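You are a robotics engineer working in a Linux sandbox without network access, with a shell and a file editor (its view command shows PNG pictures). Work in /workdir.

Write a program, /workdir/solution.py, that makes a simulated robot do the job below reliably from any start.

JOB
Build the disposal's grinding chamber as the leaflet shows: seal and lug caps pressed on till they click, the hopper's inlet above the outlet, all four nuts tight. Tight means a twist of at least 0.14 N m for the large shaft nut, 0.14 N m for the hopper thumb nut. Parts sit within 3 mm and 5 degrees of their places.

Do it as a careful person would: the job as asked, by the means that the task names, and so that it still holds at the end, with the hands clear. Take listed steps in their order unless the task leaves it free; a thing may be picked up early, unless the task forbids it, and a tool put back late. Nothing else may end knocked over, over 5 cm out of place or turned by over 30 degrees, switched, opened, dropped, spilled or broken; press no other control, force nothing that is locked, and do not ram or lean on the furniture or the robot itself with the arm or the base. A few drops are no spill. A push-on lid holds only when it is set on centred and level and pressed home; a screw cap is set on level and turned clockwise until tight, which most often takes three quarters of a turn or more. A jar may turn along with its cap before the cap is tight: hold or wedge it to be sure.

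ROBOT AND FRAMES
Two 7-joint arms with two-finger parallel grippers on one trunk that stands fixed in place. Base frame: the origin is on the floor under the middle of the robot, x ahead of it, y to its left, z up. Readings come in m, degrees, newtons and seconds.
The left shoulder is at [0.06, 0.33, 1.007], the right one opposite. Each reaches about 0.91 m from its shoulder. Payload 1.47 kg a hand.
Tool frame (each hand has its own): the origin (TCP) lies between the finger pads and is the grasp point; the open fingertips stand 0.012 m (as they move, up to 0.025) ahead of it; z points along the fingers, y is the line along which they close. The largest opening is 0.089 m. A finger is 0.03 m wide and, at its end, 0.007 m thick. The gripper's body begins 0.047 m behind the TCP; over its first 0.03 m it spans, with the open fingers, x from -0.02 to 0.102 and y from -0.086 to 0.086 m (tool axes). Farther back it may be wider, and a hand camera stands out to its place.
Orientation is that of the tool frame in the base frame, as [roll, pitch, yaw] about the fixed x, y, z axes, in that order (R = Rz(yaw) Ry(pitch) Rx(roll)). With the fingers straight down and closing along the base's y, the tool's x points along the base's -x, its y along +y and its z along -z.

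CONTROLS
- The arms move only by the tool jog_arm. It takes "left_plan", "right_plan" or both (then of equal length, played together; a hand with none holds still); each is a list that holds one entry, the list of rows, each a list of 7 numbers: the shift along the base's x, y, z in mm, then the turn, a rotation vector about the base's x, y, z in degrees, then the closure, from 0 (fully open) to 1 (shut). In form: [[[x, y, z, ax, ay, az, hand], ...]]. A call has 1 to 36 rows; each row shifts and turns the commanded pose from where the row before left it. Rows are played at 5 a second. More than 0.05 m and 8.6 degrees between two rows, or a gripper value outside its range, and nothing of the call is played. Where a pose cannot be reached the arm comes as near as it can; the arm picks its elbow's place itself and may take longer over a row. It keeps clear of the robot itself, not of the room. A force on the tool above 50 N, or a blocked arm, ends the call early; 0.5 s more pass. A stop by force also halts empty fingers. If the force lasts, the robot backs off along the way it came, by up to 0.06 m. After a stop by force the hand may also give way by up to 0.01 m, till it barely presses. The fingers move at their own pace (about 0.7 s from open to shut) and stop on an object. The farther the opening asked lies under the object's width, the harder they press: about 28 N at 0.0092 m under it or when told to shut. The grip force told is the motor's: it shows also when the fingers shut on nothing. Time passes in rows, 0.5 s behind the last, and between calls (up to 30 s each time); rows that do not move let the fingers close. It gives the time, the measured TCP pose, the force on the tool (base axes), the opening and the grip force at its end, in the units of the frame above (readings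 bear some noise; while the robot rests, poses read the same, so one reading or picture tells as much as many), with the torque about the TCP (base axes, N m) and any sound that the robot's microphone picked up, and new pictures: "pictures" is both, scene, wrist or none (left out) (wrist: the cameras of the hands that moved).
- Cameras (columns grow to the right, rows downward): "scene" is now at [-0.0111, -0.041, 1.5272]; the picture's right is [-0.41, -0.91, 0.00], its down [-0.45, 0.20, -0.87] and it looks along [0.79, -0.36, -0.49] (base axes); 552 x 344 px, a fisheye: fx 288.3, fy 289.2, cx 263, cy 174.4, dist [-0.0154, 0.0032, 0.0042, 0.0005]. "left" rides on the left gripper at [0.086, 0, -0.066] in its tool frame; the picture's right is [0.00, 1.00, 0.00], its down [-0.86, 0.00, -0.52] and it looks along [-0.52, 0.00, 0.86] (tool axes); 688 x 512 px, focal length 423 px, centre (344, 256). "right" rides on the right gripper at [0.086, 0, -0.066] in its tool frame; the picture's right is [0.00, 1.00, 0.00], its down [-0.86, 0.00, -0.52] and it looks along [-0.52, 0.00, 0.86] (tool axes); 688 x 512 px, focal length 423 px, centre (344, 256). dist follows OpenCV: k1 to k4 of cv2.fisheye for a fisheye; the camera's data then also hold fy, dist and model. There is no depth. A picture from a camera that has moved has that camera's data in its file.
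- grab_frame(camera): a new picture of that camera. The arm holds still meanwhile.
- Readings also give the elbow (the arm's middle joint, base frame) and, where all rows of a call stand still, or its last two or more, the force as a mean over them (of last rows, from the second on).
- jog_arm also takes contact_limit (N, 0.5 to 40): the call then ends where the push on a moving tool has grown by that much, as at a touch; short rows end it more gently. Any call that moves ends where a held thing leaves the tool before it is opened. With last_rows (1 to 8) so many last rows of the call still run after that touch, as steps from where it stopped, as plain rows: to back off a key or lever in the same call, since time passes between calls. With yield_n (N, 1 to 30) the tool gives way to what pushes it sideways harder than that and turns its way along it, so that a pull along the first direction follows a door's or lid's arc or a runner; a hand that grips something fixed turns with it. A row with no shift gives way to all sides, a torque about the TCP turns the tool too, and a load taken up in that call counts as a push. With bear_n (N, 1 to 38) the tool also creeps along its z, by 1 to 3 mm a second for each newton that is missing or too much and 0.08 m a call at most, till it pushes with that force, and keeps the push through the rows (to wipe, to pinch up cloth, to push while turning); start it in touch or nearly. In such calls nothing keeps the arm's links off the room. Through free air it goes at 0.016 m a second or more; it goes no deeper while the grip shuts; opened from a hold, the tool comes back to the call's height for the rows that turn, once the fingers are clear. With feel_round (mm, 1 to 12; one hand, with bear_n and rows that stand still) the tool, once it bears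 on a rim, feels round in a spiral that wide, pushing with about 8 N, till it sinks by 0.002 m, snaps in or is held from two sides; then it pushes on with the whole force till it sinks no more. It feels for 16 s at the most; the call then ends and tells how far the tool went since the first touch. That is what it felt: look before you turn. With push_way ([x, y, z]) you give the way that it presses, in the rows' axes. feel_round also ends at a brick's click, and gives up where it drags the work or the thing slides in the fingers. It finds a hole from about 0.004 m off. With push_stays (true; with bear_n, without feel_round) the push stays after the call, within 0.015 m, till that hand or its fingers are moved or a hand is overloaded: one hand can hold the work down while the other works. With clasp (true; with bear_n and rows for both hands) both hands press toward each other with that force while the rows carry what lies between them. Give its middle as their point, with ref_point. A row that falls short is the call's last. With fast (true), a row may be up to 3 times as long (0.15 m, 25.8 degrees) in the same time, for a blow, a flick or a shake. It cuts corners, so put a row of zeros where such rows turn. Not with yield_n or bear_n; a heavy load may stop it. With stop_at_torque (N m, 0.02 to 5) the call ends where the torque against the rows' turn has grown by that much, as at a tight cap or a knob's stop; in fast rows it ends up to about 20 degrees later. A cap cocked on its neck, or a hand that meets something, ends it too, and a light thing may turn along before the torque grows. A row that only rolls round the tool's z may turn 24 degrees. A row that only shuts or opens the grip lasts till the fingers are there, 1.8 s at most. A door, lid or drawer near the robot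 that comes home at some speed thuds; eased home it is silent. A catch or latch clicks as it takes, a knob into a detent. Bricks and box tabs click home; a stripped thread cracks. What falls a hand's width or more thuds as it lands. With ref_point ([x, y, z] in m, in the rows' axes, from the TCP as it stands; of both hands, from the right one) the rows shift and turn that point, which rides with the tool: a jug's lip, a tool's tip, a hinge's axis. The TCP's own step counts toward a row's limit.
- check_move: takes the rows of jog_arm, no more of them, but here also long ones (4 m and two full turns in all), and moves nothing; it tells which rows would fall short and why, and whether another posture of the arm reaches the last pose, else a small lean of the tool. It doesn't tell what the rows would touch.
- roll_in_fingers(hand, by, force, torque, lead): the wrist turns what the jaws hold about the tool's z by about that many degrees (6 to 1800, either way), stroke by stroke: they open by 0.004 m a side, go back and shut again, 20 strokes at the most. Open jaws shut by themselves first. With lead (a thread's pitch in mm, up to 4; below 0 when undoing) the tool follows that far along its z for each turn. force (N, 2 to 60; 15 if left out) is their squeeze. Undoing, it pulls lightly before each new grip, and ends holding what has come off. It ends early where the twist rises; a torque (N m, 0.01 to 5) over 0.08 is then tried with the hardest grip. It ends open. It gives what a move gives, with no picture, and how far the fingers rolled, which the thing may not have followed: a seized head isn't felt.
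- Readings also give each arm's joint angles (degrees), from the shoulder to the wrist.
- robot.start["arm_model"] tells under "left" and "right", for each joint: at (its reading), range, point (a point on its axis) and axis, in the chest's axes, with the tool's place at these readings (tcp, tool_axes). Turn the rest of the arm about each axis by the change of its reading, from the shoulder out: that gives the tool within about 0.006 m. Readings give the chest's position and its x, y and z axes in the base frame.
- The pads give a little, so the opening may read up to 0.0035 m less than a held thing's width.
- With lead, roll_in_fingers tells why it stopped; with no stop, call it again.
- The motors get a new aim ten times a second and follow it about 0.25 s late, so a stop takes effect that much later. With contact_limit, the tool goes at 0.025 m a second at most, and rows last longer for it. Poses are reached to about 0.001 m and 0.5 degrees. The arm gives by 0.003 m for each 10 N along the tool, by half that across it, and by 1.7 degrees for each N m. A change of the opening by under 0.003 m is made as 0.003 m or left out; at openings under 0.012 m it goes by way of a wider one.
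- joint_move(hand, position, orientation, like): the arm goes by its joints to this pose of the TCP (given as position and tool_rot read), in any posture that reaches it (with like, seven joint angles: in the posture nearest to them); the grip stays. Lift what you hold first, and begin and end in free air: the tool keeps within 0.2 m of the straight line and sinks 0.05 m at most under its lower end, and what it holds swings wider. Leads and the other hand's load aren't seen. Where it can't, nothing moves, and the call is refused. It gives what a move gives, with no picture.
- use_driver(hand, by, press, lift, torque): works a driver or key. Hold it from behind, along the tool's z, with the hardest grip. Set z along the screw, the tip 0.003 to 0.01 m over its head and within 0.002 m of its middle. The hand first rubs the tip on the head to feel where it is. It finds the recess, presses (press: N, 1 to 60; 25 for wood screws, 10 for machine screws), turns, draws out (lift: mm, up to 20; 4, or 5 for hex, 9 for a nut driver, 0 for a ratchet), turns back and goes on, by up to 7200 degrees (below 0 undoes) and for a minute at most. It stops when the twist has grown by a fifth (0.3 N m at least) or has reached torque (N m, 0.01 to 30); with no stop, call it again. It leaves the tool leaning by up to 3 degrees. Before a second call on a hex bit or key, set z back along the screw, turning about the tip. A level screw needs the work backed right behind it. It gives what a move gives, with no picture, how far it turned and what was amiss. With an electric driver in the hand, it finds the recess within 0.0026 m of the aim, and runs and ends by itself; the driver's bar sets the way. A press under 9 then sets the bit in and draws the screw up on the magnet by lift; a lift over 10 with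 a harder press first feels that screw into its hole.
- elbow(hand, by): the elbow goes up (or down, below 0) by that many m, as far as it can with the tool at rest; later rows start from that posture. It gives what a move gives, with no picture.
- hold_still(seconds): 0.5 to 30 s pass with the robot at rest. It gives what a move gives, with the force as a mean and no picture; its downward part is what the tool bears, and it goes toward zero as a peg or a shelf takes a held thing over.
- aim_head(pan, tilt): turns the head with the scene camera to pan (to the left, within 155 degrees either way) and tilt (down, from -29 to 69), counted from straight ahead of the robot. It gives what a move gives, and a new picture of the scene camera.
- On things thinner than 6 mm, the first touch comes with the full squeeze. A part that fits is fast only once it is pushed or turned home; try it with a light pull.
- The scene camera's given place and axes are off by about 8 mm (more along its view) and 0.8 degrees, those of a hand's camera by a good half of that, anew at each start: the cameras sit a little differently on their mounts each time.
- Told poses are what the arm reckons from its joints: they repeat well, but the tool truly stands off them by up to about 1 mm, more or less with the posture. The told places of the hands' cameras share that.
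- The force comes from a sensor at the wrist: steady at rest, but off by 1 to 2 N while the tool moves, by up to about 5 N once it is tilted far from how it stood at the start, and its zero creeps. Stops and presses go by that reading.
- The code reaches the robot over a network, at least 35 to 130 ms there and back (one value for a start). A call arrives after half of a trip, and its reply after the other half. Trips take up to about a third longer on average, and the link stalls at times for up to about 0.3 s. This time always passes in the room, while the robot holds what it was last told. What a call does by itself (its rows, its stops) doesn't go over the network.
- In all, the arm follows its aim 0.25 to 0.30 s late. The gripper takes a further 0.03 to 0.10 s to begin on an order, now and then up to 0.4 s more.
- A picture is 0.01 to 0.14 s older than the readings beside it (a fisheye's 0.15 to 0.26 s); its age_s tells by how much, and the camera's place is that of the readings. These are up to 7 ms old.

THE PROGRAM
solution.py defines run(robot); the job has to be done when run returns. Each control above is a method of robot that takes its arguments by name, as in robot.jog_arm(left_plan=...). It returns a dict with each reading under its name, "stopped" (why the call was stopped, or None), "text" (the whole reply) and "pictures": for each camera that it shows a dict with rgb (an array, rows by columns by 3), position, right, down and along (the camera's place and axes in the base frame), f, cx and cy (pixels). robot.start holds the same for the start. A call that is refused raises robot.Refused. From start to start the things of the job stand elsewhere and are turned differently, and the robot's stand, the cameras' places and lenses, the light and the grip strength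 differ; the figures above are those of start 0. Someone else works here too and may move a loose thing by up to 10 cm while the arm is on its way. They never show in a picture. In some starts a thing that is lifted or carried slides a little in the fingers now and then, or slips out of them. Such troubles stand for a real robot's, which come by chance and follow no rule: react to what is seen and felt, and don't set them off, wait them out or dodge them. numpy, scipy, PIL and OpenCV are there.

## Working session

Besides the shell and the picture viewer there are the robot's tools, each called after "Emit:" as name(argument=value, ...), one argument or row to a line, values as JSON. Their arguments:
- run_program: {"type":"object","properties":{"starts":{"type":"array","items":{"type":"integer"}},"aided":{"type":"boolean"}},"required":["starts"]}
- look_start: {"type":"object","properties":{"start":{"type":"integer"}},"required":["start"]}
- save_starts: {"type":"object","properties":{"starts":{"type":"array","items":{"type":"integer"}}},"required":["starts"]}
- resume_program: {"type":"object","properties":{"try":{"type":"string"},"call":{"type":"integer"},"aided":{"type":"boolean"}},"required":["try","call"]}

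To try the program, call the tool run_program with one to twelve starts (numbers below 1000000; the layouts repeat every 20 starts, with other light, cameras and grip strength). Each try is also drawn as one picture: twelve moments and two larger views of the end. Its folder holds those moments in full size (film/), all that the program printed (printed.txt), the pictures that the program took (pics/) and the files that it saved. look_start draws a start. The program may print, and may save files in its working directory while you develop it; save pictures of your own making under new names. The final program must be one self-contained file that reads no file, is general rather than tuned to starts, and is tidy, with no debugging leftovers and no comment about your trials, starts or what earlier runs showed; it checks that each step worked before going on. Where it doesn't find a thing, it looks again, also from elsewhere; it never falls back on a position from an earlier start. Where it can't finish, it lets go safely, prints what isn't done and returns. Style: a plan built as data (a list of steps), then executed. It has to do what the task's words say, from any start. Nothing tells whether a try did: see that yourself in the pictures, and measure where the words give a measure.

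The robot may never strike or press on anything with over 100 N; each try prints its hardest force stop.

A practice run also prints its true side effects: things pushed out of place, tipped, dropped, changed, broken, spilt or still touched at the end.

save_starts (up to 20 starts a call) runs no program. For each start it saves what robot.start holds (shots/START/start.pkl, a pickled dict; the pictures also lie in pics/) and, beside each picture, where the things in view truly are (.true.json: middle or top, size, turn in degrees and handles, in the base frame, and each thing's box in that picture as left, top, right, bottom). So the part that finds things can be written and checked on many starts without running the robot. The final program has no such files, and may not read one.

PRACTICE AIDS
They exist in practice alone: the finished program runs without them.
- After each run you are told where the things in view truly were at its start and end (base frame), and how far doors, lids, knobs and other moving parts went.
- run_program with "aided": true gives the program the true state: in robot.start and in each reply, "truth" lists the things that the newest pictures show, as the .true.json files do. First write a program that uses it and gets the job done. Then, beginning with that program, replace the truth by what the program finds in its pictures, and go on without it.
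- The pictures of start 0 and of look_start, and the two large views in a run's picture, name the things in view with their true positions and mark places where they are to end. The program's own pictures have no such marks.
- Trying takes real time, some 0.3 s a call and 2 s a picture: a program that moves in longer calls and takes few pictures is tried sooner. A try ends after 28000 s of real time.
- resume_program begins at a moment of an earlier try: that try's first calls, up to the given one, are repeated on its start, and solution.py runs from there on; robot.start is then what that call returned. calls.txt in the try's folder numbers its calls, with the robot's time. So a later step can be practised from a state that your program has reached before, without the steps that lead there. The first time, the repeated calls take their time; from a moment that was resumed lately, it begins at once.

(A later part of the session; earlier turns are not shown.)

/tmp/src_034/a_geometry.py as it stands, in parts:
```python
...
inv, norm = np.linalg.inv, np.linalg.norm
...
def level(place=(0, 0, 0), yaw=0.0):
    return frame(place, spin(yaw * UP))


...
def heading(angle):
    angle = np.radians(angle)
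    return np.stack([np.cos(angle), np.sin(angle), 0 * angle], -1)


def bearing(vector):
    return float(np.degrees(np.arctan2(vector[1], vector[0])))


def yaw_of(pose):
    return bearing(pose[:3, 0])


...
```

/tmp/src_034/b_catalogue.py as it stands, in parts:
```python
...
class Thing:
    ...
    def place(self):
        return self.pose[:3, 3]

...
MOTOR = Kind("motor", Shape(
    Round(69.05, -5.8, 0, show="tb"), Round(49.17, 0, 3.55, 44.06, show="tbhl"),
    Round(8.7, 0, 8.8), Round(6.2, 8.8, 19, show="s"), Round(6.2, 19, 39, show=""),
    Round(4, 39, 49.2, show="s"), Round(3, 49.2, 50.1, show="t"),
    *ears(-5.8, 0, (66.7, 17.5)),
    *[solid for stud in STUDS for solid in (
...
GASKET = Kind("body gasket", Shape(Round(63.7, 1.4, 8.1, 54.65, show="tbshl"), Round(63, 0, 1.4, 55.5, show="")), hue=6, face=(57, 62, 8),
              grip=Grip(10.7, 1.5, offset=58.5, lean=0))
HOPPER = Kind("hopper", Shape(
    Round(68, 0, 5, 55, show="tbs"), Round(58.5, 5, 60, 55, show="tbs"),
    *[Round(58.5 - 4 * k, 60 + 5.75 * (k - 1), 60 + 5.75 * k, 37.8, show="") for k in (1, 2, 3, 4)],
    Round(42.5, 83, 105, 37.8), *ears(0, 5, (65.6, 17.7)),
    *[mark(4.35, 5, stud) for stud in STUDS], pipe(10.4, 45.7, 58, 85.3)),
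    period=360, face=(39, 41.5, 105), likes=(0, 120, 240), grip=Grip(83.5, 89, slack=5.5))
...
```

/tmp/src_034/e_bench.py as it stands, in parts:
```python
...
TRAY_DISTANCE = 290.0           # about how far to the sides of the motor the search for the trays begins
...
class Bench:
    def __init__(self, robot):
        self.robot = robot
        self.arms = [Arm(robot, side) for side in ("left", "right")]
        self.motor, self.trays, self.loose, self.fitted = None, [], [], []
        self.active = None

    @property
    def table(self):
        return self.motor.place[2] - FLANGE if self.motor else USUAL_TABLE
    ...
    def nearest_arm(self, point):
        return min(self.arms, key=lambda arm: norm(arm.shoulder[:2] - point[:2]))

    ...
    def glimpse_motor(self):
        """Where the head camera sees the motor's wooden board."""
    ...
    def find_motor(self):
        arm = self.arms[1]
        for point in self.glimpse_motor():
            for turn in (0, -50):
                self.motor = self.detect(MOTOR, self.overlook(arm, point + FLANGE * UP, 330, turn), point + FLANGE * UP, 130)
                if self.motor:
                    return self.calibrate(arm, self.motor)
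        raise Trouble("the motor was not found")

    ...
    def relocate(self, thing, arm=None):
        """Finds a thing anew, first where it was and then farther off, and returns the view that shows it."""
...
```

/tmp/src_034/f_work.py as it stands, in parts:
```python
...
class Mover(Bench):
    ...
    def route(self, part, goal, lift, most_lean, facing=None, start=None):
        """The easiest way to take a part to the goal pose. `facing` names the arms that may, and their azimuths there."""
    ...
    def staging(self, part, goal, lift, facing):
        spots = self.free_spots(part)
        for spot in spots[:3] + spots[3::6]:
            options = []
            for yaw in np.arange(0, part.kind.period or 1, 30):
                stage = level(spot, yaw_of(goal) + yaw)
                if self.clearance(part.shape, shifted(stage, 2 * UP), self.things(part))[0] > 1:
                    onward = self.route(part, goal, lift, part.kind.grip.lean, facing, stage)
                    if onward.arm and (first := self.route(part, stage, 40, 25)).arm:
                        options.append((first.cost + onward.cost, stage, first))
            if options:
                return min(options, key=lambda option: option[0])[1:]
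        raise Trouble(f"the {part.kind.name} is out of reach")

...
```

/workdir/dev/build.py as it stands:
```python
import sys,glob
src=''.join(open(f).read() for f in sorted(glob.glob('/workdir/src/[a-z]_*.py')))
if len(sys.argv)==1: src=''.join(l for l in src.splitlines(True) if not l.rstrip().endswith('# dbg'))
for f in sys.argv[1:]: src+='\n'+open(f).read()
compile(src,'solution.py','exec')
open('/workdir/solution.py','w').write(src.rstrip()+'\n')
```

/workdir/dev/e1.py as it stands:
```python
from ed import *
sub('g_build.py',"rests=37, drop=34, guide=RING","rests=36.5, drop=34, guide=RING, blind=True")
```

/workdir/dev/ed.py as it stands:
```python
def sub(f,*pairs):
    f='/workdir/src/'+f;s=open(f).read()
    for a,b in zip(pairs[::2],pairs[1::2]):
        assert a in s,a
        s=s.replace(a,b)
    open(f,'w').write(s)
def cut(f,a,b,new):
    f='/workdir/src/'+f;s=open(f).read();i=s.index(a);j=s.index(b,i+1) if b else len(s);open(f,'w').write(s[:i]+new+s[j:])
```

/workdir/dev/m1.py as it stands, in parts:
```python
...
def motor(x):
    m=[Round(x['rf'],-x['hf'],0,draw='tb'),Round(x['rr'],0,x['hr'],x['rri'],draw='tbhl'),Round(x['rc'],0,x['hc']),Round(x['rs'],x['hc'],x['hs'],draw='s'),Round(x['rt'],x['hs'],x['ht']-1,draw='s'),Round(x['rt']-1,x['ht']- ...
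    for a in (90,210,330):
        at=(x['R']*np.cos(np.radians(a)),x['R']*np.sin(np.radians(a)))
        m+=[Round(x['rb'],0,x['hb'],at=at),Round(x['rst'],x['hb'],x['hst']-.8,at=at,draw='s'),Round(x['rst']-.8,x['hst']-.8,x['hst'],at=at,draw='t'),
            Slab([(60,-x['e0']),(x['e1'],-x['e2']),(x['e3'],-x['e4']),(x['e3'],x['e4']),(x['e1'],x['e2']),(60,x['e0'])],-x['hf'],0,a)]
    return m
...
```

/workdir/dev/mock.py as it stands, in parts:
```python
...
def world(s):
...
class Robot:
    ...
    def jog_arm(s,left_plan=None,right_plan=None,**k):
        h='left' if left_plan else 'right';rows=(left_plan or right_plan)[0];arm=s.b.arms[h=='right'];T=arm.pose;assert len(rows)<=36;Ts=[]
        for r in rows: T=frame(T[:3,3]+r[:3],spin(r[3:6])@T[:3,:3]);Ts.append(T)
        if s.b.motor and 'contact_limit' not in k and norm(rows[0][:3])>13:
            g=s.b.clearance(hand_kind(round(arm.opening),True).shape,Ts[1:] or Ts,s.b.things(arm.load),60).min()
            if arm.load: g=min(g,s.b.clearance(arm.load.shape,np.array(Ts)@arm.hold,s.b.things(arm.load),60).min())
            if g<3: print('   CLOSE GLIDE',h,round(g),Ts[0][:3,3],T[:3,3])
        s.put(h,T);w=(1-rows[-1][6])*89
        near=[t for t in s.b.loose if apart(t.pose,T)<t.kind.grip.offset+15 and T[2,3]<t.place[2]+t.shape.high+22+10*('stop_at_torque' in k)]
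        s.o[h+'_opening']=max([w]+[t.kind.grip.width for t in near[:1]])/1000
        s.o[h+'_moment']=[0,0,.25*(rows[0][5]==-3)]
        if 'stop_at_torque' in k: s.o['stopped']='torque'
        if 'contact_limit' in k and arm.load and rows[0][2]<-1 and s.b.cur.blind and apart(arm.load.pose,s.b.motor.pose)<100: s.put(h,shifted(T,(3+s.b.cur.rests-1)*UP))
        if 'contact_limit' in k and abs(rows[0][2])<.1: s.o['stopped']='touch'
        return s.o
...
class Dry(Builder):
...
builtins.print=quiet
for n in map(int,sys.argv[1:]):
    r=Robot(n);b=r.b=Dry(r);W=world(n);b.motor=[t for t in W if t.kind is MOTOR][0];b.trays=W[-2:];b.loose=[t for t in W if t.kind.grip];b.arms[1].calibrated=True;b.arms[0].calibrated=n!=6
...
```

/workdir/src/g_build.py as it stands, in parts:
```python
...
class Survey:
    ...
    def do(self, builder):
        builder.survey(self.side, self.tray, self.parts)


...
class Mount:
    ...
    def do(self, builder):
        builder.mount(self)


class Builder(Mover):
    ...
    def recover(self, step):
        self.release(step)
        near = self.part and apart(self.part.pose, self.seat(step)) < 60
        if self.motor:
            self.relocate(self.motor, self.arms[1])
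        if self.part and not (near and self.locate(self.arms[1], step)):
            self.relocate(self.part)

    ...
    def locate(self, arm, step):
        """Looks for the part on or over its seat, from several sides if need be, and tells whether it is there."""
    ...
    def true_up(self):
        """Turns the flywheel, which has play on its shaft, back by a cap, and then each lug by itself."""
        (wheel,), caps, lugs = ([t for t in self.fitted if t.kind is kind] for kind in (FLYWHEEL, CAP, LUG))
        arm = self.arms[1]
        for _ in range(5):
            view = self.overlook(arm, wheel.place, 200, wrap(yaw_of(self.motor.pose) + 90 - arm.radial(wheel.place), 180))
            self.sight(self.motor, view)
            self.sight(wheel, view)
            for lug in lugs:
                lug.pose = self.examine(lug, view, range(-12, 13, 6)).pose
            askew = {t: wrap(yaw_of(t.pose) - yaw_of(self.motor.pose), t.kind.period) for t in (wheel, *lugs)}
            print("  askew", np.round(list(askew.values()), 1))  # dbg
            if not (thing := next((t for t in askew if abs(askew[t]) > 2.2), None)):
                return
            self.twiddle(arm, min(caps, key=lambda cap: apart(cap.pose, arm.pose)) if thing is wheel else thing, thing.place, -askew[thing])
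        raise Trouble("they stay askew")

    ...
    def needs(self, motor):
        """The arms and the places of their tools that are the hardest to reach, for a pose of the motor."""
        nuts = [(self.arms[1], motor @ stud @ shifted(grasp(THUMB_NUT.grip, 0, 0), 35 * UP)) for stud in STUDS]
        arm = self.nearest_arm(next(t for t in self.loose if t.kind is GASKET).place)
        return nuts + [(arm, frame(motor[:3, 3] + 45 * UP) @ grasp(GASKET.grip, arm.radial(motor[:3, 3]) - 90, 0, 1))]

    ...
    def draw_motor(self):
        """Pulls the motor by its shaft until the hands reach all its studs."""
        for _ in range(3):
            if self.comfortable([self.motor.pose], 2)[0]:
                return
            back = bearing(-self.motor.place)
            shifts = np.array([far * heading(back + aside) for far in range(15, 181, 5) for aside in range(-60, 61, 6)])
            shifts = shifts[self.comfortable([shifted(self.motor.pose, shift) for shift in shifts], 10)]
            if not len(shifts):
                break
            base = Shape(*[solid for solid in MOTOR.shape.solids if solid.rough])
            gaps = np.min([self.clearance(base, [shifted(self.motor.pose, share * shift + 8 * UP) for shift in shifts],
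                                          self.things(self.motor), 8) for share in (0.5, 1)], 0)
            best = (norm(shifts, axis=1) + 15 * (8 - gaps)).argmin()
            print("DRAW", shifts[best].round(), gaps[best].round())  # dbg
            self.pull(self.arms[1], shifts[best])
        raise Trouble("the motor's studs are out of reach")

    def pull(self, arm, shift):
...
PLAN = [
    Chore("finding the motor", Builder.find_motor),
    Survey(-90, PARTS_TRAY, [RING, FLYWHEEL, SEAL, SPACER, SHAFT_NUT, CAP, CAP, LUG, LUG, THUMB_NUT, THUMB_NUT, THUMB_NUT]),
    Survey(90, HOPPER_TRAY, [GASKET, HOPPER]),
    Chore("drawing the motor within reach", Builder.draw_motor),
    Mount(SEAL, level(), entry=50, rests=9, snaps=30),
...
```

```bash
cd /workdir/src; cat a_geometry.py b_catalogue.py c_vision.py
```

```text
"""Builds the grinding chamber of a waste disposal as its leaflet shows.

Every part is known by its shape and found by fitting that shape's edges to the hand cameras' pictures.
Lengths are in mm, angles in degrees, and poses are 4x4 matrices in the base frame.
"""
import re
from copy import copy
from dataclasses import dataclass
from functools import lru_cache

import cv2
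import numpy as np
from scipy.spatial.transform import Rotation

inv, norm = np.linalg.inv, np.linalg.norm
UP = np.array([0.0, 0.0, 1.0])


class Trouble(Exception):
    """Something did not go as intended."""


# ---------------------------------------------------------------- geometry

def spin(vector):
    return Rotation.from_rotvec(vector, degrees=True).as_matrix()


def unspin(matrix):
    return Rotation.from_matrix(matrix).as_rotvec(degrees=True)


def frame(place=(0, 0, 0), axes=np.eye(3)):
    pose = np.eye(4)
    pose[:3, :3], pose[:3, 3] = axes, place
    return pose


def level(place=(0, 0, 0), yaw=0.0):
    return frame(place, spin(yaw * UP))


def shifted(pose, by):
    return frame(pose[:3, 3] + by, pose[:3, :3])


def apply(pose, points):
    return points @ pose[:3, :3].T + pose[:3, 3]


def heading(angle):
    angle = np.radians(angle)
    return np.stack([np.cos(angle), np.sin(angle), 0 * angle], -1)


def bearing(vector):
    return float(np.degrees(np.arctan2(vector[1], vector[0])))


def yaw_of(pose):
    return bearing(pose[:3, 0])


def tilt_of(pose):
    return float(np.degrees(np.arccos(np.clip(pose[2, 2], -1, 1))))


def wrap(angle, period=360):
    return (angle + period / 2) % period - period / 2


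def apart(a, b):
    """Level distance between two poses."""
    return float(norm(a[:2, 3] - b[:2, 3]))


def attitude(azimuth, lean=0.0):
    """Axes of a tool that points down, its camera toward the azimuth and its fingers leaning that way."""
    return spin(azimuth * UP) @ spin([0, -lean, 0]) @ np.diag([1.0, -1.0, -1.0])


class Round:
    """A tube. `show` lists its edges that can be seen: top, bottom, sides, the hole's top and its low end."""

    def __init__(self, radius, low, high, hole=0.0, at=np.eye(4), show="tbsh", rough=False):
        self.radius, self.low, self.high, self.hole = radius, low, high, hole
        self.at, self.back, self.show, self.rough = at, inv(at), show, rough

    def edges(self, eye):
        for mark, radius, z in (("t", self.radius, self.high), ("b", self.radius, self.low),
                                ("h", self.hole, self.high), ("l", self.hole, self.low)):
            if mark in self.show and radius:
                angles = np.linspace(0, 360, int(12 + 1.8 * radius), endpoint=False)
                yield radius * heading(angles) + z * UP, heading(angles + 90)
        if "s" in self.show:
            half = np.degrees(np.arccos(min(1.0, self.radius / norm(eye[:2]))))
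            heights = np.linspace(self.low, self.high, 7 + int((self.high - self.low) / 4))[1:-1, None] * UP
            for side in (-half, half):
                yield self.radius * heading(bearing(eye) + side) + heights, np.tile(UP, (len(heights), 1))

    def hides(self, points, eye, skin=0.2):
        rays = eye - points
        ends = np.clip((np.array([[self.low + skin], [self.high - skin]]) - points[:, 2]) / (rays[:, 2] + 1e-9), 0, 1)
        first, last = ends.min(0), ends.max(0)
        start, way = points[:, :2], rays[:, :2]
        nearest = np.clip(-(start * way).sum(1) / ((way * way).sum(1) + 1e-9), first, last)
        off = [norm(start + way * t[:, None], axis=1) for t in (nearest, first, last)]
        return (last > first) & (off[0] < self.radius - skin) & (np.maximum(off[1], off[2]) > self.hole + skin)

    def gap(self, points):
        off = norm(points[:, :2], axis=1)
        across = np.maximum(off - self.radius, self.hole - off) if self.hole else off - self.radius
        return np.maximum(across, np.maximum(self.low - points[:, 2], points[:, 2] - self.high))

    def skin(self):
        ring = self.radius * heading(np.linspace(0, 360, int(8 + self.radius / 2), endpoint=False))
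        return np.concatenate([ring + z * UP for z in np.linspace(self.low, self.high, 3)])


class Slab:
    """A prism over a convex, counterclockwise outline. `show` lists its top and bottom edges that can be seen.

    If it is `joined` to another solid, the side that closes the outline shows no edge.
    """

    def __init__(self, outline, low, high, at=np.eye(4), show="tb", rough=False, joined=False):
        self.joined, self.corners = joined, np.c_[np.array(outline, float), np.zeros(len(outline))]
        self.low, self.high, self.at, self.back, self.show, self.rough = low, high, at, inv(at), show, rough
        self.sides = np.roll(self.corners, -1, 0) - self.corners
        outward = np.cross(self.sides, UP) / norm(self.sides, axis=1)[:, None]
        self.normals = np.r_[outward, [UP, -UP]]
        self.offsets = np.r_[(outward * self.corners).sum(1), high, -low]

    def rim(self, spacing):
        counts = np.ceil(norm(self.sides, axis=1) / spacing).astype(int)
        counts[-1] *= not self.joined
        shares = np.concatenate([(np.arange(n) + 0.5) / n for n in counts if n])[:, None]
        sides = np.repeat(self.sides, counts, 0)
        return np.repeat(self.corners, counts, 0) + shares * sides, sides / norm(sides, axis=1)[:, None]

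    def edges(self, eye):
        points, ways = self.rim(np.sqrt(norm(self.sides, axis=1).max()) / 2)
        for mark, z in (("t", self.high), ("b", self.low)):
            if mark in self.show:
                yield points + z * UP, ways

    def hides(self, points, eye, skin=0.2):
        slopes = (eye - points) @ self.normals.T + 1e-9
        crossings = (self.offsets - skin - points @ self.normals.T) / slopes
        return np.where(slopes < 0, crossings, 0).max(1) < np.where(slopes > 0, crossings, 1).min(1).clip(None, 1)

    def gap(self, points):
        return (points @ self.normals.T - self.offsets).max(1)

    def skin(self):
        rim = np.r_[self.corners, self.rim(3 + norm(self.sides, axis=1).max() / 15)[0]]
        return np.concatenate([rim + z * UP for z in np.linspace(self.low, self.high, int(2 + (self.high - self.low) / 15))])


def box(xs, ys, zs, **more):
    (x0, x1), (y0, y1) = sorted(xs), sorted(ys)
    return Slab([(x0, y0), (x1, y0), (x1, y1), (x0, y1)], *sorted(zs), **more)


def mirrored(half):
    """The outline that has these corners, given outward along x, on either side of the x axis."""
    return [(x, -y) for x, y in half] + half[::-1]


class Shape:
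    """A rigid set of solids."""

    def __init__(self, *solids):
        self.solids = solids
        self.skin = np.concatenate([apply(s.at, s.skin()) for s in solids])
        self.radius, self.size = norm(self.skin[:, :2], axis=1).max(), norm(self.skin, axis=1).max()
        self.low, self.high = self.skin[:, 2].min(), self.skin[:, 2].max()

    def placed(self, pose):
        """Its solids, moved to a pose."""
        for solid in map(copy, self.solids):
            solid.at = pose @ solid.at
            solid.back = inv(solid.at)
            yield solid

    def edges(self, eye, rough):
        """Points and directions of the edges that face the eye; the rough ones only serve to find the shape."""
        found = [(apply(s.at, points), ways @ s.at[:3, :3].T) for s in self.solids if rough or not s.rough
                 for points, ways in s.edges(apply(s.back, eye))]
        points, ways = (np.concatenate(column) for column in zip(*found))
        open_ = ~self.hides(points, eye)
        return points[open_], ways[open_]

    def hides(self, points, eye):
        return np.any([s.hides(apply(s.back, points), apply(s.back, eye)) for s in self.solids], 0)

    def gap(self, points):
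        return np.min([s.gap(apply(s.back, points)) for s in self.solids], 0)


# ---------------------------------------------------------------- the things of the job

@dataclass(eq=False)
class Grip:
    """How a kind of part is held."""
    width: float                # opening of the fingers on it
    tips: float                 # height of the fingertips over its underside
    offset: float = 0.0         # from its axis to the wall that is pinched; 0 to hold it across
    slack: float = 10.0         # how much wider the fingers open around it
    squeeze: float = 15.0       # how far under its width they are told to shut
    lean: float = 25.0          # the most that the tool may lean
    step: float = 15.0          # the azimuths at which it can be held are multiples of this
    soft: bool = False          # whether it squashes in the fingers

    @property
    def wide(self):
        return self.width + self.slack


@dataclass(eq=False)
class Kind:
    name: str
    shape: Shape
    period: float = 0.0         # the turn after which it looks the same; 0 if it is round
    hue: float | None = None    # None if it is grey or black
    face: tuple = (0, 0, 0)     # inner radius, outer radius and height of a face that shows its colour
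    likes: tuple = (0,)         # turns after which it looks nearly the same
    grip: Grip | None = None

    @property
    def big(self):
        return self.shape.radius > 40


@dataclass(eq=False)
class Thing:
    kind: Kind
    pose: np.ndarray
    score: float = 0.0          # the share of its edges in view that the pictures show
    support: float = 0.0        # how many more of them they show than chance would

    def __post_init__(self):
        self.shape = self.kind.shape

    @property
    def place(self):
        return self.pose[:3, 3]

    def gap(self, points):
        return self.shape.gap(apply(inv(self.pose), points))


STUDS = [level(92 * heading(angle), angle) for angle in (90, 210, 330)]
PINS = [level((x, 0, 0)) for x in (-31, 31)]
FLANGE = 121.0                  # the motor's origin is the top of its flange, this far above the table
TRAY_FLOOR = 4.0
STICKS = 12.0
FINGER = 15.0                   # half of a finger's width


def ears(low, high, root):
    return [Slab(mirrored([root, (95.8, 10.5), (102.8, 4.8)]), low, high, level(yaw=yaw_of(stud)), joined=True)
            for stud in STUDS]


def pipe(radius, height, start, end):
    return Round(radius, start, end, at=frame(height * UP, spin([90, 0, 0])), show="ts", rough=True)


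def mark(radius, height, at=np.eye(4)):
    """A circle that is drawn on a face."""
    return Round(radius, height - 0.01, height, radius, at, show="t")


TRAY = [box((-125, 125), (-165, 165), (0, TRAY_FLOOR), show=""),
        *[box((121 * s, 124 * s), (-155, 155), (0, 11), show="t") for s in (-1, 1)],
        *[box((-115, 115), (160.5 * s, 163.5 * s), (0, 11), show="t") for s in (-1, 1)]]
RACK = np.array([-35.5, -90.0, STICKS])     # the middle of the two sticks on the hopper's tray


MOTOR = Kind("motor", Shape(
    Round(69.05, -5.8, 0, show="tb"), Round(49.17, 0, 3.55, 44.06, show="tbhl"),
    Round(8.7, 0, 8.8), Round(6.2, 8.8, 19, show="s"), Round(6.2, 19, 39, show=""),
    Round(4, 39, 49.2, show="s"), Round(3, 49.2, 50.1, show="t"),
    *ears(-5.8, 0, (66.7, 17.5)),
    *[solid for stud in STUDS for solid in (
        Round(8.9, 0, 8, at=stud), Round(2.85, 8, 25.3, at=stud, show="s"), Round(2.1, 25.3, 26.1, at=stud, show="t"))],
    Round(64.4, -32.2, -5.8, show="b", rough=True), Round(63.3, -103.5, -32.2, show="bs", rough=True), pipe(14.3, -18, 60, 87.5),
    box((-100, 100), (-100, 100), (-FLANGE, -103.5), show="t", rough=True)), period=360, likes=(0, 120, 240))
PARTS_TRAY = Kind("parts tray", Shape(*TRAY), period=180)
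HOPPER_TRAY = Kind("hopper tray", Shape(*TRAY, *[
    box((-65, 65), (y - 2.8, y + 2.8), (TRAY_FLOOR - STICKS, 0), at=level(RACK), show="") for y in (-35, 35)]), period=180)

SEAL = Kind("shaft seal", Shape(Round(17.9, 0, 8.8, 9.6, show="tbshl"), mark(15.6, 8.8), mark(12.9, 8.8)), hue=135, face=(10, 17.5, 9),
            grip=Grip(36, 1.5, squeeze=4, lean=0, soft=True))
SPACER = Kind("shaft spacer", Shape(Round(13, 0, 10, 6.8, show="tbshl")), hue=218, face=(8, 12, 10),
              grip=Grip(25.5, 1.5, lean=15))
FLYWHEEL = Kind("flywheel", Shape(
    Round(47, 0, 4), Round(14, 4, 20, 6.75, show="tbs"),
    *[solid for pin in PINS for solid in (Round(3.45, 4, 13, at=pin), Round(2.5, 13, 19, at=pin, show="ts"))],
    *[mark(2.6, 4, level(39 * heading(side + angle))) for side in (90, 270) for angle in range(-40, 41, 20)]),
    period=180, face=(16, 44, 4), grip=Grip(26.4, 5.5))
SHAFT_NUT = Kind("shaft nut", Shape(Round(12.3, 0, 12.1, 4.25, show="th"), Round(12.8, 3, 11.2, 5, show="bs")),
                 hue=42, face=(6, 12, 12), grip=Grip(26, 3, lean=0))
LUG = Kind("swivel lug", Shape(Round(8.5, 0, 9, 4, show="tbsl"), mark(4.5, 9), Slab(mirrored([(6.2, 5.8), (15.3, 4.15)]), 0, 9, joined=True)),
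           period=360, face=(5, 7.5, 9), grip=Grip(16.8, 1.5, lean=15, step=180))
CAP = Kind("lug cap", Shape(Round(7.45, 0, 9.15), Round(6.5, 9.15, 10, show="t")), hue=22, face=(1, 6, 10), grip=Grip(14.8, 1.5, lean=0))
RING = Kind("grind ring", Shape(Round(54, 0, 36, 50.35, show="tbshl")), face=(51.5, 53, 36),
            grip=Grip(5.5, 24.5, offset=51.2, slack=11, lean=15))
GASKET = Kind("body gasket", Shape(Round(63.7, 1.4, 8.1, 54.65, show="tbshl"), Round(63, 0, 1.4, 55.5, show="")), hue=6, face=(57, 62, 8),
              grip=Grip(10.7, 1.5, offset=58.5, lean=0))
HOPPER = Kind("hopper", Shape(
    Round(68, 0, 5, 55, show="tbs"), Round(58.5, 5, 60, 55, show="tbs"),
    *[Round(58.5 - 4 * k, 60 + 5.75 * (k - 1), 60 + 5.75 * k, 37.8, show="") for k in (1, 2, 3, 4)],
    Round(42.5, 83, 105, 37.8), *ears(0, 5, (65.6, 17.7)),
    *[mark(4.35, 5, stud) for stud in STUDS], pipe(10.4, 45.7, 58, 85.3)),
    period=360, face=(39, 41.5, 105), likes=(0, 120, 240), grip=Grip(83.5, 89, slack=5.5))
THUMB_NUT = Kind("thumb nut", Shape(Round(10.4, 0, 12, 3.35, show="th"), Round(10.9, 3, 11.2, 5, show="bs"), mark(6.5, 12)),
                 face=(4.5, 9.5, 12), grip=Grip(22, 3, lean=0))


def fingertips(opening):
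    """How far the fingertips stand ahead of the TCP."""
    return float(np.sqrt(52 ** 2 - (opening - 20) ** 2 / 4) - 27)


@lru_cache(None)
def hand_kind(opening, whole=False):
    tip, half = fingertips(opening), opening / 2
    fingers = [solid for s in (-1, 1) for solid in (
        box((-FINGER, FINGER), (s * half, s * (half + 7)), (tip - 17, tip)),
        box((-FINGER, FINGER), (s * half, s * (half + 13)), (tip - 45, tip - 17)),
        box((-FINGER, FINGER), (s * half, s * (half + 26)), (tip - 58, tip - 45)),
        box((-FINGER, FINGER), (s * half, s * max(64, half + 42)), (-75, tip - 58)))]
    body = [box((-20, 26), (-52, 52), (-110, -47)), Round(42, -300, -110),
            box((-57, -20), (-22, 22), (-122, -78)), box((72, 104), (-17, 17), (-100, -60))]
    return Kind("hand", Shape(*fingers, *(body if whole else [])))


# ---------------------------------------------------------------- vision

WIDE = (5, 4, 3, 2, 1.5, 1, 1)  # pixels within which a fit looks for edges, round by round, if it starts from a poor guess


class View:
    """A picture, with the camera's pose corrected by the error of its mount."""

    def __init__(self, picture, mount=np.eye(4), hand=None):
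        axes = Rotation.from_matrix(np.array([picture[name] for name in ("right", "down", "along")]).T).as_matrix()
        self.told, self.mount, self.hand = frame(1000 * np.array(picture["position"]), axes), mount, hand
        self.focal = np.array([picture["f"], picture.get("fy", picture["f"])])
        self.centre = np.array([picture["cx"], picture["cy"]]) - 0.5
        self.fisheye = picture.get("dist")
        self.rgb = np.asarray(picture["rgb"], np.float32)
        self.image = cv2.GaussianBlur(np.log(self.rgb + 25), (0, 0), 0.7)

    @property
    def pose(self):
        return self.told @ self.mount

    @property
    def eye(self):
        return self.pose[:3, 3]

    def project(self, points):
        seen = apply(inv(self.pose), points)
        flat = seen[..., :2] / np.maximum(seen[..., 2:], 1.0)
        if self.fisheye is not None:
            off = norm(flat, axis=-1, keepdims=True) + 1e-9
            angle = np.arctan(off)
            flat = flat / off * angle * np.polyval([*self.fisheye[::-1], 1], angle ** 2)
        return flat * self.focal + self.centre

    def within(self, pixels, border=4):
        return ((pixels > border) & (pixels < np.array(self.rgb.shape[1::-1]) - 1 - border)).all(-1)

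    def shows(self, points, others):
        """Which of the points lie in the picture and behind nothing."""
        shown = self.within(self.project(points))
        for thing in [*others, *([self.hand] if self.hand else [])]:
            back = inv(thing.pose)
            if shown.any():
                shown[shown] = ~thing.shape.hides(apply(back, points[shown]), apply(back, self.eye))
        return shown

    def sample(self, image, pixels, how=cv2.INTER_LINEAR):
        return cv2.remap(image, pixels.astype(np.float32), None, how, borderMode=cv2.BORDER_REPLICATE)

    def colours(self, grid):
        """Hue, saturation and brightness at a grid of points, with the picture's colour cast taken out."""
        some = self.rgb[::4, ::4] + 5
        white = 255 * np.median(some / some.mean(2, keepdims=True), (0, 1))
        return cv2.split(cv2.cvtColor(self.sample(self.rgb, self.project(grid)) / white, cv2.COLOR_RGB2HSV))

    def nearest_edges(self, points, ways, width):
        """For each point of an edge: the edge's normal in the picture, the pixel where it shows, and how clearly."""
        pixels = self.project(points)
        along = self.project(points + 0.1 * ways) - pixels
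        along /= norm(along, axis=1)[:, None] + 1e-12
        normals = along[:, ::-1] * [-1, 1]
        steps = np.arange(-np.ceil(2.5 * width) - 1.5, np.ceil(2.5 * width) + 1.6, 0.5)
        lines = pixels[:, None] + normals[:, None] * steps[:, None]
        profile = sum(self.sample(self.image, lines + side * along[:, None], cv2.INTER_CUBIC) for side in (-1, 0, 1)) / 3
        slope = norm(profile[:, 2:] - profile[:, :-2], axis=2) / np.sqrt(3)
        before, here, after, steps = slope[:, :-2], slope[:, 1:-1], slope[:, 2:], steps[2:-2]
        clear = ((here >= before) & (here > after)) * here ** 2 / (here ** 2 + 0.02 ** 2)
        best = np.arange(len(points)), (clear * here ** 0.3 * np.exp(-0.5 * (steps / (1.3 * width)) ** 2)).argmax(1)
        fine = 0.25 * (before[best] - after[best]) / (before[best] - 2 * here[best] + after[best] - 1e-9)
        return normals, pixels + normals * (steps[best[1]] + fine.clip(-0.5, 0.5))[:, None], clear[best]

    def edge_map(self, grid):
        """Edges on a level grid of points, as vectors of twice their direction, at most 1 long."""
        pixels = self.project(grid)
        spacing = norm(pixels[len(grid) // 2, len(grid) // 2] - pixels[len(grid) // 2, len(grid) // 2 - 1])
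        image = self.sample(cv2.GaussianBlur(self.image, (0, 0), 0.3 + 0.35 * spacing), pixels)
        dx, dy = (cv2.Sobel(image, -1, *order, scale=1 / 8) for order in ((0, 1), (1, 0)))
        doubled = np.stack([(dy * dy - dx * dx).mean(2), -2 * (dx * dy).mean(2)], -1)
        doubled *= (self.within(pixels) / (norm(doubled, axis=2) + 0.025 ** 2))[..., None].astype(np.float32)
        return doubled


def fit(kind, pose, views, slack, others=(), widths=(3, 2, 1.5, 1, 1), joint=None, mount_slack=0.0, rough=False):
    """Moves a shape until its edges lie on those of the pictures, and tells how well they do.

    `slack` is the expected error of the pose along and about the axes of the frame `joint`, or else the base's;
    `mount_slack` is that of the camera's mount, which is corrected in the views.
    """
    spread = np.r_[slack, np.zeros(6) + mount_slack] + 1e-4
    joint, total = frame(pose[:3, 3]) if joint is None else joint, np.zeros(12)
    axes, pivot = joint[:3, :3], joint[:3, 3]
    for width in widths:
        slopes, misses, weights, count = [], [], [], 0
        for view in views:
            points, ways = kind.shape.edges(apply(inv(pose), view.eye), rough)
            points, ways = apply(pose, points), ways @ pose[:3, :3].T
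            shown = view.shows(points, others)
            count += len(points)
            if shown.any():
                points, camera = points[shown], view.pose[:3, :3]
                normals, found, clear = view.nearest_edges(points, ways[shown], width)
                pixels = view.project(points)
                push = np.stack([((view.project(points + 0.01 * e) - pixels) * normals).sum(1) * 100 for e in np.eye(3)], 1)
                slopes.append(np.c_[push @ axes, np.radians(np.cross(points - pivot, push) @ axes),
                                    -push @ camera, -np.radians(np.cross(points - view.eye, push) @ camera)])
                misses.append(((pixels - found) * normals).sum(1))
                weights.append(clear)
        if not slopes:
            return Thing(kind, pose)
        slopes, misses, weights = np.concatenate(slopes), np.concatenate(misses), np.concatenate(weights)
        step = np.zeros(12)
        for _ in range(5):
            trust = slopes.T * weights / (1 + ((misses + slopes @ step) / (0.6 * width)) ** 2) / max(1, width) ** 2
            step = -np.linalg.solve(trust @ slopes + np.diag(spread ** -2), trust @ misses + total * spread ** -2)
        total += step
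        pose = frame(pivot + axes @ step[:3], spin(axes @ step[3:6])) @ frame(-pivot) @ pose
        pivot = pivot + axes @ step[:3]
        for view in views:
            view.mount = view.mount @ frame(step[6:9], spin(step[9:]))
    matched = float(weights @ (abs(misses + slopes @ step) < 1))
    return Thing(kind, pose, matched / max(len(misses), 0.2 * count), matched - 0.3 * len(misses))


def search(kind, view, centre, reach, yaws=None, count=1):
    """The likeliest poses of an upright thing within `reach` of a point, at that point's height."""
    shape = kind.shape
    cell = float(np.clip(norm(view.eye - centre) / view.focal[0] * (1 + shape.radius / 100), 0.7, 4))
    if yaws is None:
        yaws = np.arange(0, kind.period, np.degrees(2 * cell / shape.radius)) if kind.period else [0.0]
    half, pad = int(reach / cell) + 1, int(shape.radius / cell) + 2
    line = np.arange(-half - pad, half + pad + 1) * cell
    grid = np.stack(np.meshgrid(line, line, [0.0], indexing="ij"), -1)[:, :, 0] + centre
    edges_at = lru_cache(None)(lambda height: np.moveaxis(view.edge_map(grid + height * UP), 2, 0).copy())
    size = 2 * half + 1
    best, best_yaw = np.full((size, size), -1, np.float32), np.zeros((size, size))
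    for yaw in yaws:
        pose = level(centre, yaw)
        points, ways = shape.edges(apply(inv(pose), view.eye), True)
        chosen = np.flatnonzero(abs(ways[:, 2]) < 0.01)
        chosen = chosen[np.linspace(0, len(chosen) - 1, min(len(chosen), 160)).astype(int)]
        total = np.zeros((size, size), np.float32)
        for point, way in zip(points[chosen] @ pose[:3, :3].T, ways[chosen] @ pose[:3, :3].T):
            i, j = np.round(point[:2] / cell).astype(int) + pad
            window = edges_at(round(point[2]))[:, i:i + size, j:j + size]
            total += window[0] * np.float32(way[0] ** 2 - way[1] ** 2) + window[1] * np.float32(2 * way[0] * way[1])
        better = total / len(chosen) > best
        best[better], best_yaw[better] = total[better] / len(chosen), yaw
    poses, room = [], int(min(shape.radius, 12) / cell)
    for _ in range(count):
        i, j = np.unravel_index(best.argmax(), best.shape)
        if best[i, j] > 0.05:
            poses.append(level(grid[i + pad, j + pad], best_yaw[i, j]))
        best[max(0, i - room):i + room + 1, max(0, j - room):j + room + 1] = -1
    return poses
```

```bash
cd /workdir/dev; python3 build.py; cat > lay2.py <<'EOF'
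import sys;a=sys.argv;sys.argv=a[:1]
from mock import *
for n in range(20):
    W=world(n);m=[t for t in W if t.kind is MOTOR][0];pt,ht=W[-2:]
    yw=yaw_of(pt.pose)
    P(n,'motor',m.place[:2].round(),'yaw %4.0f'%yaw_of(m.pose),'| ptray',(pt.place-m.place)[:2].round(),'%4.0f'%yaw_of(pt.pose),'| htray',(ht.place-m.place)[:2].round(),'%4.0f'%yaw_of(ht.pose),'line %4.0f'%bearing(ht.place-pt.place),len(W))
EOF
python3 lay2.py
```

```text
0 motor [ 666. -132.] yaw  -97 | ptray [  18. -281.]  -83 | htray [ 15. 295.]  -90 line   90 17
1 motor [446. -23.] yaw  -93 | ptray [ -40. -287.]  -90 | htray [ 18. 289.]  -92 line   84 17
2 motor [672.   6.] yaw  -89 | ptray [   8. -306.]  -84 | htray [ 33. 257.]  -87 line   87 17
3 motor [678. -68.] yaw  -95 | ptray [  13. -286.]  -88 | htray [ 50. 278.]  -96 line   86 17
4 motor [674. -76.] yaw  103 | ptray [  54. -289.]  -97 | htray [ 74. 274.]  -93 line   88 17
5 motor [ 618. -118.] yaw   -8 | ptray [  68. -293.]  -85 | htray [ 91. 271.]  -94 line   88 17
6 motor [ 518. -473.] yaw  -54 | ptray [-177. -202.] -134 | htray [246. 154.] -127 line   40 17
7 motor [ 612. -136.] yaw    9 | ptray [  83. -280.]  -90 | htray [ 76. 285.]  -90 line   91 17
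8 motor [453.  -6.] yaw  -92 | ptray [ -22. -321.]  -89 | htray [ -8. 270.]  -97 line   89 17
9 motor [ 732. -107.] yaw  -85 | ptray [ -10. -320.]  -83 | htray [  4. 264.]  -89 line   89 17
10 motor [687. -76.] yaw  -96 | ptray [  -7. -266.]  -92 | htray [ 26. 278.]  -85 line   87 17
11 motor [662. -14.] yaw -107 | ptray [  18. -330.]  -92 | htray [ 24. 270.]  -88 line   90 17
12 motor [687. -79.] yaw  -12 | ptray [  30. -275.]  -91 | htray [ 56. 295.]  -85 line   87 17
13 motor [700. -21.] yaw   17 | ptray [  19. -270.]  -88 | htray [ 43. 286.]  -86 line   88 17
14 motor [716. -27.] yaw -167 | ptray [ -58. -272.]  -89 | htray [ -7. 284.]  -81 line   85 17
15 motor [677. -61.] yaw    8 | ptray [ -13. -278.]  -93 | htray [  8. 266.]  -90 line   88 17
16 motor [434. -11.] yaw   75 | ptray [ -15. -318.]  -88 | htray [ 19. 276.]  -93 line   87 15
17 motor [684. -34.] yaw   86 | ptray [  44. -301.]  -87 | htray [ 89. 268.]  -91 line   85 17
18 motor [ 660. -132.] yaw  -90 | ptray [  21. -267.]  -89 | htray [ 35. 278.]  -85 line   88 17
19 motor [ 632. -129.] yaw  -77 | ptray [ -14. -292.]  -92 | htray [ 21. 293.]  -83 line   87 17
```

```bash
cd /workdir/dev; grep -n "arms\[1\]\|arms\[0\]" ../src/*.py | cut -c1-170; python3 - <<'EOF'
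from ed import *
sub('e_bench.py','''        self.active = None

    @property
    def table''','''        self.active = None      # the arm that is over the bench
        self.main = None        # the arm that is best placed between the motor and the parts tray

    @property
    def table''',
'''        arm = self.arms[1]
        for point in self.glimpse_motor():
''','''        for point in self.glimpse_motor():
            arm = self.main = self.nearest_arm(point + TRAY_DISTANCE / 2 * heading(bearing(point) - 90))
''')
sub('g_build.py','self.relocate(self.motor, self.arms[1])','self.relocate(self.motor, self.main)','self.locate(self.arms[1], step)','self.locate(self.main, step)',
'        arm = self.arms[1]\n        for _ in range(5)','        arm = self.main\n        for _ in range(5)',
'nuts = [(self.arms[1], motor','nuts = [(self.main, motor','self.pull(self.arms[1], shifts[best])','self.pull(self.main, shifts[best])')
s=open('mock.py').read()
i=s.index('for n in map(int,sys.argv[1:]):')
s=s[:i]+'''def fuzz(n):
    g=np.random.default_rng(n);W=world(0);m=[t for t in W if t.kind is MOTOR][0];pt,ht=W[-2:];U=g.uniform
    mode=n//1000
    c=np.array([U(430,460) if g.random()<.15 else U(610,740),U(-150,20),861]);c[1]=U(-40,10) if c[0]<500 else c[1]
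    a=U(-60,85)
    new={pt:level((c[0]+a,c[1]-U(265,330),740),-90+U(-7,7)),ht:level((c[0]+np.clip(a+U(-15,55),-10,90),c[1]+U(257,295),740),-90+U(-7,7))}
    for t in W[:-2]:
        if t is m: t.pose=level(c,U(-180,180))
        else: tr=ht if t.kind in(GASKET,HOPPER) else pt;t.pose=new[tr]@inv(tr.pose)@t.pose
    for t in new: t.pose=new[t]
    if mode>1:
        ang=(-1 if mode==2 else 1)*U(35,50);T=level((0,0,0),ang)@level((U(660,720)-c[0],U(-40,40)-c[1],0))
        for t in W: t.pose=T@t.pose
    return W
for n in map(int,sys.argv[1:]):
    r=Robot(n%20 if n<1000 else 0);b=r.b=Dry(r);W=world(n) if n<1000 else fuzz(n);b.motor=[t for t in W if t.kind is MOTOR][0];b.trays=W[-2:];b.loose=[t for t in W if t.kind.grip]
    b.main=b.nearest_arm(b.motor.place+145*heading(bearing(b.motor.place)-90));b.main.calibrated=True
    for t in b.trays: b.nearest_arm(t.place).calibrated=True
    t=time.time();P('\\n==',n,b.motor.place[:2].round(),round(yaw_of(b.motor.pose)),*[(t.place-b.motor.place)[:2].round() for t in b.trays],end=' ')
    try:
        for step in PLAN[3:]: b.cur=step;step.do(b)
    except Trouble as e: P('TROUBLE',step,e)
    except Exception: import traceback; P(traceback.format_exc())
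    P(round(time.time()-t),'s','elbow',round(r.ey),flush=True)
'''
open('mock.py','w').write(s)
EOF
python3 build.py; export OMP_NUM_THREADS=1; (timeout 550 python3 mock.py 1000 1001 1002 1003 1004 1005 > /tmp/f1.txt &  timeout 550 python3 mock.py 3000 3001 3002 2000 2001 2002 > /tmp/f2.txt; wait); cat /tmp/f1.txt /tmp/f2.txt | cut -c1-600
```

```text
../src/e_bench.py:182:        arm = self.arms[1]
../src/g_build.py:155:            self.relocate(self.motor, self.arms[1])
../src/g_build.py:156:        if self.part and not (near and self.locate(self.arms[1], step)):
../src/g_build.py:228:            self.tight = self.arms[0].clicked = self.arms[1].clicked = False
../src/g_build.py:336:        arm = self.arms[1]
../src/g_build.py:364:        nuts = [(self.arms[1], motor @ stud @ shifted(grasp(THUMB_NUT.grip, 0, 0), 35 * UP)) for stud in STUDS]
../src/g_build.py:391:            self.pull(self.arms[1], shifts[best])

== 1000 [688. -70.] 131 [ -31. -299.] [-10. 286.] DRAW [-70.  -8.   0.] 8.0; seal:r0/0 spacer:r0/0 flywheel:r0/1 nut:r0/1 ~114 lug:r0/3    CLOSE GLIDE right 3 [ 639.22 -100.92  967.54] [ 639.22 -100.92  933.48]; lug:r0/3 cap:r0/1 cap:r0/1 ring:r0/1 gasket:l0/6 TROUBLE fitting a body gasket it does not go on
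5 s elbow -358

== 1001 [ 612. -118.] -115 [  64. -270.] [ 90. 261.] seal:r0/0 spacer:r0/0 flywheel:r5/7 nut:r0/1 ~114 lug:r0/3    CLOSE GLIDE right 3 [625.2  -90.02 967.54] [625.2  -90.02 933.48]; lug:r0/3 cap:r0/1 cap:r0/1 ring:r0/1 gasket:l0/7    UNREACHABLE left [622.31 -60.5  984.79] [35. 57.  0. 30. -0. 95. 25.];    UNREACHABLE left [622.31 -60.5  984.79] [35. 57.  0. 30. -0. 95. 25.]; TROUBLE fitting a body gasket it does not go on
3 s elbow -347

== 1002 [656. -23.] -35 [  -4. -287.] [ -5. 262.] DRAW [-72. -21.   0.] 4.0; seal:r0/0 spacer:r0/0 flywheel:r0/1 nut:r0/1 ~114 lug:r0/2    CLOSE GLIDE right 3 [558.96 -25.79 967.54] [558.96 -25.79 933.48]; lug:r0/2 cap:r0/1 cap:r0/1 ring:r0/1 gasket:l0/6 TROUBLE fitting a body gasket it does not go on
5 s elbow -331

== 1003 [643. -66.] 74 [  36. -314.] [ 45. 280.] DRAW [-36. -27.   0.] 8.0; seal:r0/0 spacer:r0/0 flywheel:r5/8 nut:r0/1 ~114 lug:r0/2    CLOSE GLIDE right 3 [ 598.71 -122.31  967.54] [ 598.71 -122.31  933.48]; lug:r0/2 cap:r0/1 cap:r0/1 ring:r0/1 gasket:l0/6    UNREACHABLE left [636.8  -42.09 984.79] [33. 58.  0. 30. -0. 96.  2.];    UNREACHABLE left [636.8  -42.09 984.79] [33. 58.  0. 30. -0. 96.  2.]; TROUBLE fitting a body gasket it does not go on
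5 s elbow -343

== 1004 [434. -21.] 51 [  30. -319.] [ 54. 267.] seal:r0/0 spacer:r0/0 flywheel:r0/1 nut:r0/1 ~114 lug:r0/2    CLOSE GLIDE right 3 [414.41 -45.07 967.54] [414.41 -45.07 933.48]; lug:r0/2 cap:r0/0 cap:r0/0 ring:r0/1 gasket:l0/6 TROUBLE fitting a body gasket it does not go on
4 s elbow -345

== 1005 [458.  -8.] 160 [  61. -328.] [ 81. 284.] seal:r0/0 spacer:r0/0 flywheel:r0/1 nut:r0/1 ~114 lug:r0/2    CLOSE GLIDE right 3 [487.06 -18.65 967.54] [487.06 -18.65 933.48]; lug:r0/3 cap:r0/1 cap:r0/1 ring:r0/1 gasket:l0/6 TROUBLE fitting a body gasket it does not go on
4 s elbow -342

== 3000 [571. 424.] 16 [ 155. -239.] [-188.  222.] seal:l0/0 spacer:l0/0 flywheel:l20/23 nut:l0/1 ~114 lug:l0/1    CLOSE GLIDE left 3 [540.81 415.15 967.54] [540.81 415.15 933.48]; lug:l0/0 cap:l0/0 cap:l0/0 ring:l0/1 gasket:l0/7 TROUBLE fitting a body gasket it does not go on
5 s elbow -197

== 3001 [472. 464.] -3 [ 211. -173.] [-131.  243.] seal:l0/0 spacer:l0/0 flywheel:l10/11 nut:l0/1 ~114 lug:l0/1    CLOSE GLIDE left 3 [440.7  465.14 967.54] [440.7  465.14 933.48]; lug:l0/1 cap:l0/0 cap:l0/0 ring:l0/1 gasket:l0/7 TROUBLE fitting a body gasket it does not go on
5 s elbow -197

== 3002 [521. 437.] -34 [ 164. -281.] [-164.  219.] seal:l0/0 spacer:l0/0 flywheel:l15/17 nut:l0/1 ~114 lug:l0/1    CLOSE GLIDE left 3 [495.6  454.39 967.54] [495.6  454.39 933.48]; lug:l0/1 cap:l0/1 cap:l0/1 ring:l0/1 gasket:l0/7 TROUBLE fitting a body gasket it does not go on
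5 s elbow -197

== 2000 [ 544. -429.] 166 [-172. -255.] [215. 180.] seal:r0/0 spacer:r0/0 flywheel:r0/1 nut:r0/1 ~114 lug:r0/2    CLOSE GLIDE right 3 [ 573.99 -436.85  967.54] [ 573.99 -436.85  933.48]; lug:r0/2 cap:r0/0 cap:r0/0 ring:r0/1 gasket:r0/7 TROUBLE fitting a body gasket it does not go on
6 s elbow -449

== 2001 [ 419. -546.] -14 [-173. -250.] [277. 116.] seal:r0/0 spacer:r0/0 flywheel:r0/1 nut:r0/1 ~114 lug:r0/1    CLOSE GLIDE right 3 [ 388.69 -538.07  967.54] [ 388.69 -538.07  933.48]; lug:r0/1 cap:r0/0 cap:r0/0 ring:r0/1 gasket:r0/7 TROUBLE fitting a body gasket it does not go on
6 s elbow -523

== 2002 [ 411. -520.] -101 [-259. -175.] [192. 180.] seal:r0/0 spacer:r0/0 flywheel:r0/1 nut:r0/1 ~114 lug:r0/3    CLOSE GLIDE right 3 [ 416.76 -489.97  967.54] [ 416.76 -489.97  933.48]; lug:r0/2 cap:r0/1 cap:r0/1 ring:r0/1 gasket:r0/7 TROUBLE fitting a body gasket it does not go on
5 s elbow -470
```

```bash
cd /workdir/dev; sed -i 's/(3+s.b.cur.rests-1)\*UP/(3+s.b.cur.rests-1-s.b.cur.drop)*UP/; s/if g<3: print/if g<2: print/' mock.py; export OMP_NUM_THREADS=1; (timeout 560 python3 mock.py $(seq 1000 1049) > /tmp/f1.txt &  timeout 560 python3 mock.py $(seq 3000 3009) $(seq 2000 2009) $(seq 0 19) > /tmp/f2.txt; wait); grep -c == /tmp/f1.txt /tmp/f2.txt; cat /tmp/f1.txt /tmp/f2.txt | awk '/^==/{printf "\n"} {printf "%s ", $0}' | grep "TROUBLE\|UNREACH\|LOW\|CLOSE\|Traceb" | cut -c1-500
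```

```text
/tmp/f1.txt:50
/tmp/f2.txt:40
== 1008 [ 716. -113.] -46 [  83. -329.] [ 90. 258.] DRAW [-92. -25.   0.] 8.0; seal:r0/0 spacer:r0/0 TROUBLE fitting a flywheel the flywheel is out of reach 2 s elbow -316  
== 1012 [ 711. -109.] 72 [  65. -297.] [ 90. 262.] DRAW [-84. -33.   0.] 8.0; seal:r0/0 spacer:r0/0 TROUBLE fitting a flywheel the flywheel is out of reach 2 s elbow -316  
== 1015 [689. -41.] -63 [ -47. -267.] [-10. 283.] DRAW [-128.   21.    0.] 6.0; seal:r0/0 spacer:r0/0 flywheel:r0/2 nut:r0/1 ~114 lug:r0/3 lug:r0/3 cap:r0/1 cap:r0/1 ring:r0/2 gasket:l0/6 hopper:l0/6 nut:r0/2 ~68 nut:r0/10 ~72 nut:r0/4 ~72 RETURN [128.3 -21.2   0. ] -63.2;    lean right 59 15 12.0;    LOW SWING right 25 [ 555.55 -111.59 1043.76] [0.4170254524607958, 0.004053247360855249, 1.0446093666562983]; 9 s elbow -331  
== 1025 [ 692. -122.] 135 [ -23. -282.] [  8. 257.] DRAW [-65.   5.   0.] 1.0; seal:r0/0 spacer:r0/0 flywheel:r5/6 nut:r0/1 ~114 lug:r0/3 lug:r0/3 cap:r0/1 cap:r0/1 ring:r0/1 gasket:l0/7 hopper:l25/42    LOW SWING left 17 [ 723.27  124.58 1066.29] [0.626917612446532, -0.1137313915049347, 1.0662923150248593]; nut:r0/9 ~60 nut:r0/6 ~72 nut:r0/3 ~68 RETURN [64.8 -4.6  0. ] 135.2;    lean right 59 4 15.0; 9 s elbow -347  
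== 1043 [623. -82.] 85 [  66. -274.] [ 72. 289.] DRAW [-15.  -3.   0.] 8.0; seal:r0/0 spacer:r0/0 flywheel:r10/12 nut:r0/1 ~114 lug:r0/3 lug:r0/2 cap:r0/1 cap:r0/1 ring:r0/2 gasket:l0/6 hopper:l25/45    LOW SWING left 16 [ 699.    193.73 1066.29] [0.6018878694596961, -0.07515274736087671, 1.0662923150248589]; nut:r0/8 ~48 nut:r0/1 ~68 nut:r0/3 ~68 9 s elbow -336  
== 3007 [548. 411.] 61 [ 211. -201.] [-125.  234.] seal:l0/0 spacer:l0/0 TROUBLE fitting a flywheel the flywheel is out of reach 1 s elbow -197  
== 0 [ 666. -132.] -97 [  18. -281.] [ 15. 295.] DRAW [-40.  -1.   0.] 8.0; seal:r0/0 spacer:r0/0 flywheel:r10/12 nut:r0/1 ~114 lug:r0/3 lug:r0/3 cap:r0/1 cap:r0/1 ring:r0/2 gasket:l0/8    UNREACHABLE left [ 623.11 -131.4  1046.58] [41. 53.  0. 30. -5. 84. 19.];    UNREACHABLE left [ 623.11 -131.4  1046.58] [41. 53.  0. 30. -5. 84. 19.]; hopper:l15/21 nut:r0/7 ~72 nut:r0/11 ~72 nut:r0/4 ~68 RETURN [40.   0.6  0. ] -97.0;    lean right 57 2 17.0; 8 s elbow -339  
== 4 [674. -76.] 103 [  54. -289.] [ 74. 274.] DRAW [-43. -14.   0.] 8.0; seal:r0/0 spacer:r0/0 flywheel:r15/19 nut:r0/1 ~114 lug:r0/3 lug:r0/3 cap:r0/1 cap:r0/1 ring:r10/12 gasket:l0/7 hopper:l15/21    UNREACHABLE left [ 630.08  -88.34 1045.57] [37. 52.  0. 30. -1. 89.  4.];    UNREACHABLE left [ 630.08  -88.34 1045.57] [37. 52.  0. 30. -1. 89.  4.]; hopper:l10/20 nut:r0/8 ~24 nut:r0/5 ~72 nut:r0/2 ~68 RETURN [42.9 13.6  0. ] 103.0;    lean right 61 16 1.0; 18 s elbow -339  
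== 16 [434. -11.] 75 [ -15. -318.] [ 19. 276.] seal:r0/0 spacer:r0/0 flywheel:r0/1 nut:r0/1 ~114 lug:r0/2 lug:r0/2 Traceback (most recent call last):   File "/workdir/dev/mock.py", line 86, in <module>     for step in PLAN[3:]: b.cur=step;step.do(b)                                      ~~~~~~~^^^   File "solution.py", line 1247, in do   File "solution.py", line 1350, in mount ValueError: min() iterable argument is empty  2 s elbow -336  
```

```bash
cd /workdir/dev; export OMP_NUM_THREADS=1; python3 - <<'EOF'
from ed import *
sub('f_work.py','self.route(part, stage, 40, 25)','self.route(part, stage, 40, 40)')
EOF
python3 build.py; python3 mock.py 1008 1012 3007 | cut -c1-500
```

```text
== 1008 [ 716. -113.] -46 [  83. -329.] [ 90. 258.] DRAW [-92. -25.   0.] 8.0; seal:r0/0 spacer:r0/0 TROUBLE fitting a flywheel the flywheel is out of reach
3 s elbow -316

== 1012 [ 711. -109.] 72 [  65. -297.] [ 90. 262.] DRAW [-84. -33.   0.] 8.0; seal:r0/0 spacer:r0/0 TROUBLE fitting a flywheel the flywheel is out of reach
3 s elbow -316

== 3007 [548. 411.] 61 [ 211. -201.] [-125.  234.] seal:l0/0 spacer:l0/0 TROUBLE fitting a flywheel the flywheel is out of reach
1 s elbow -197
```

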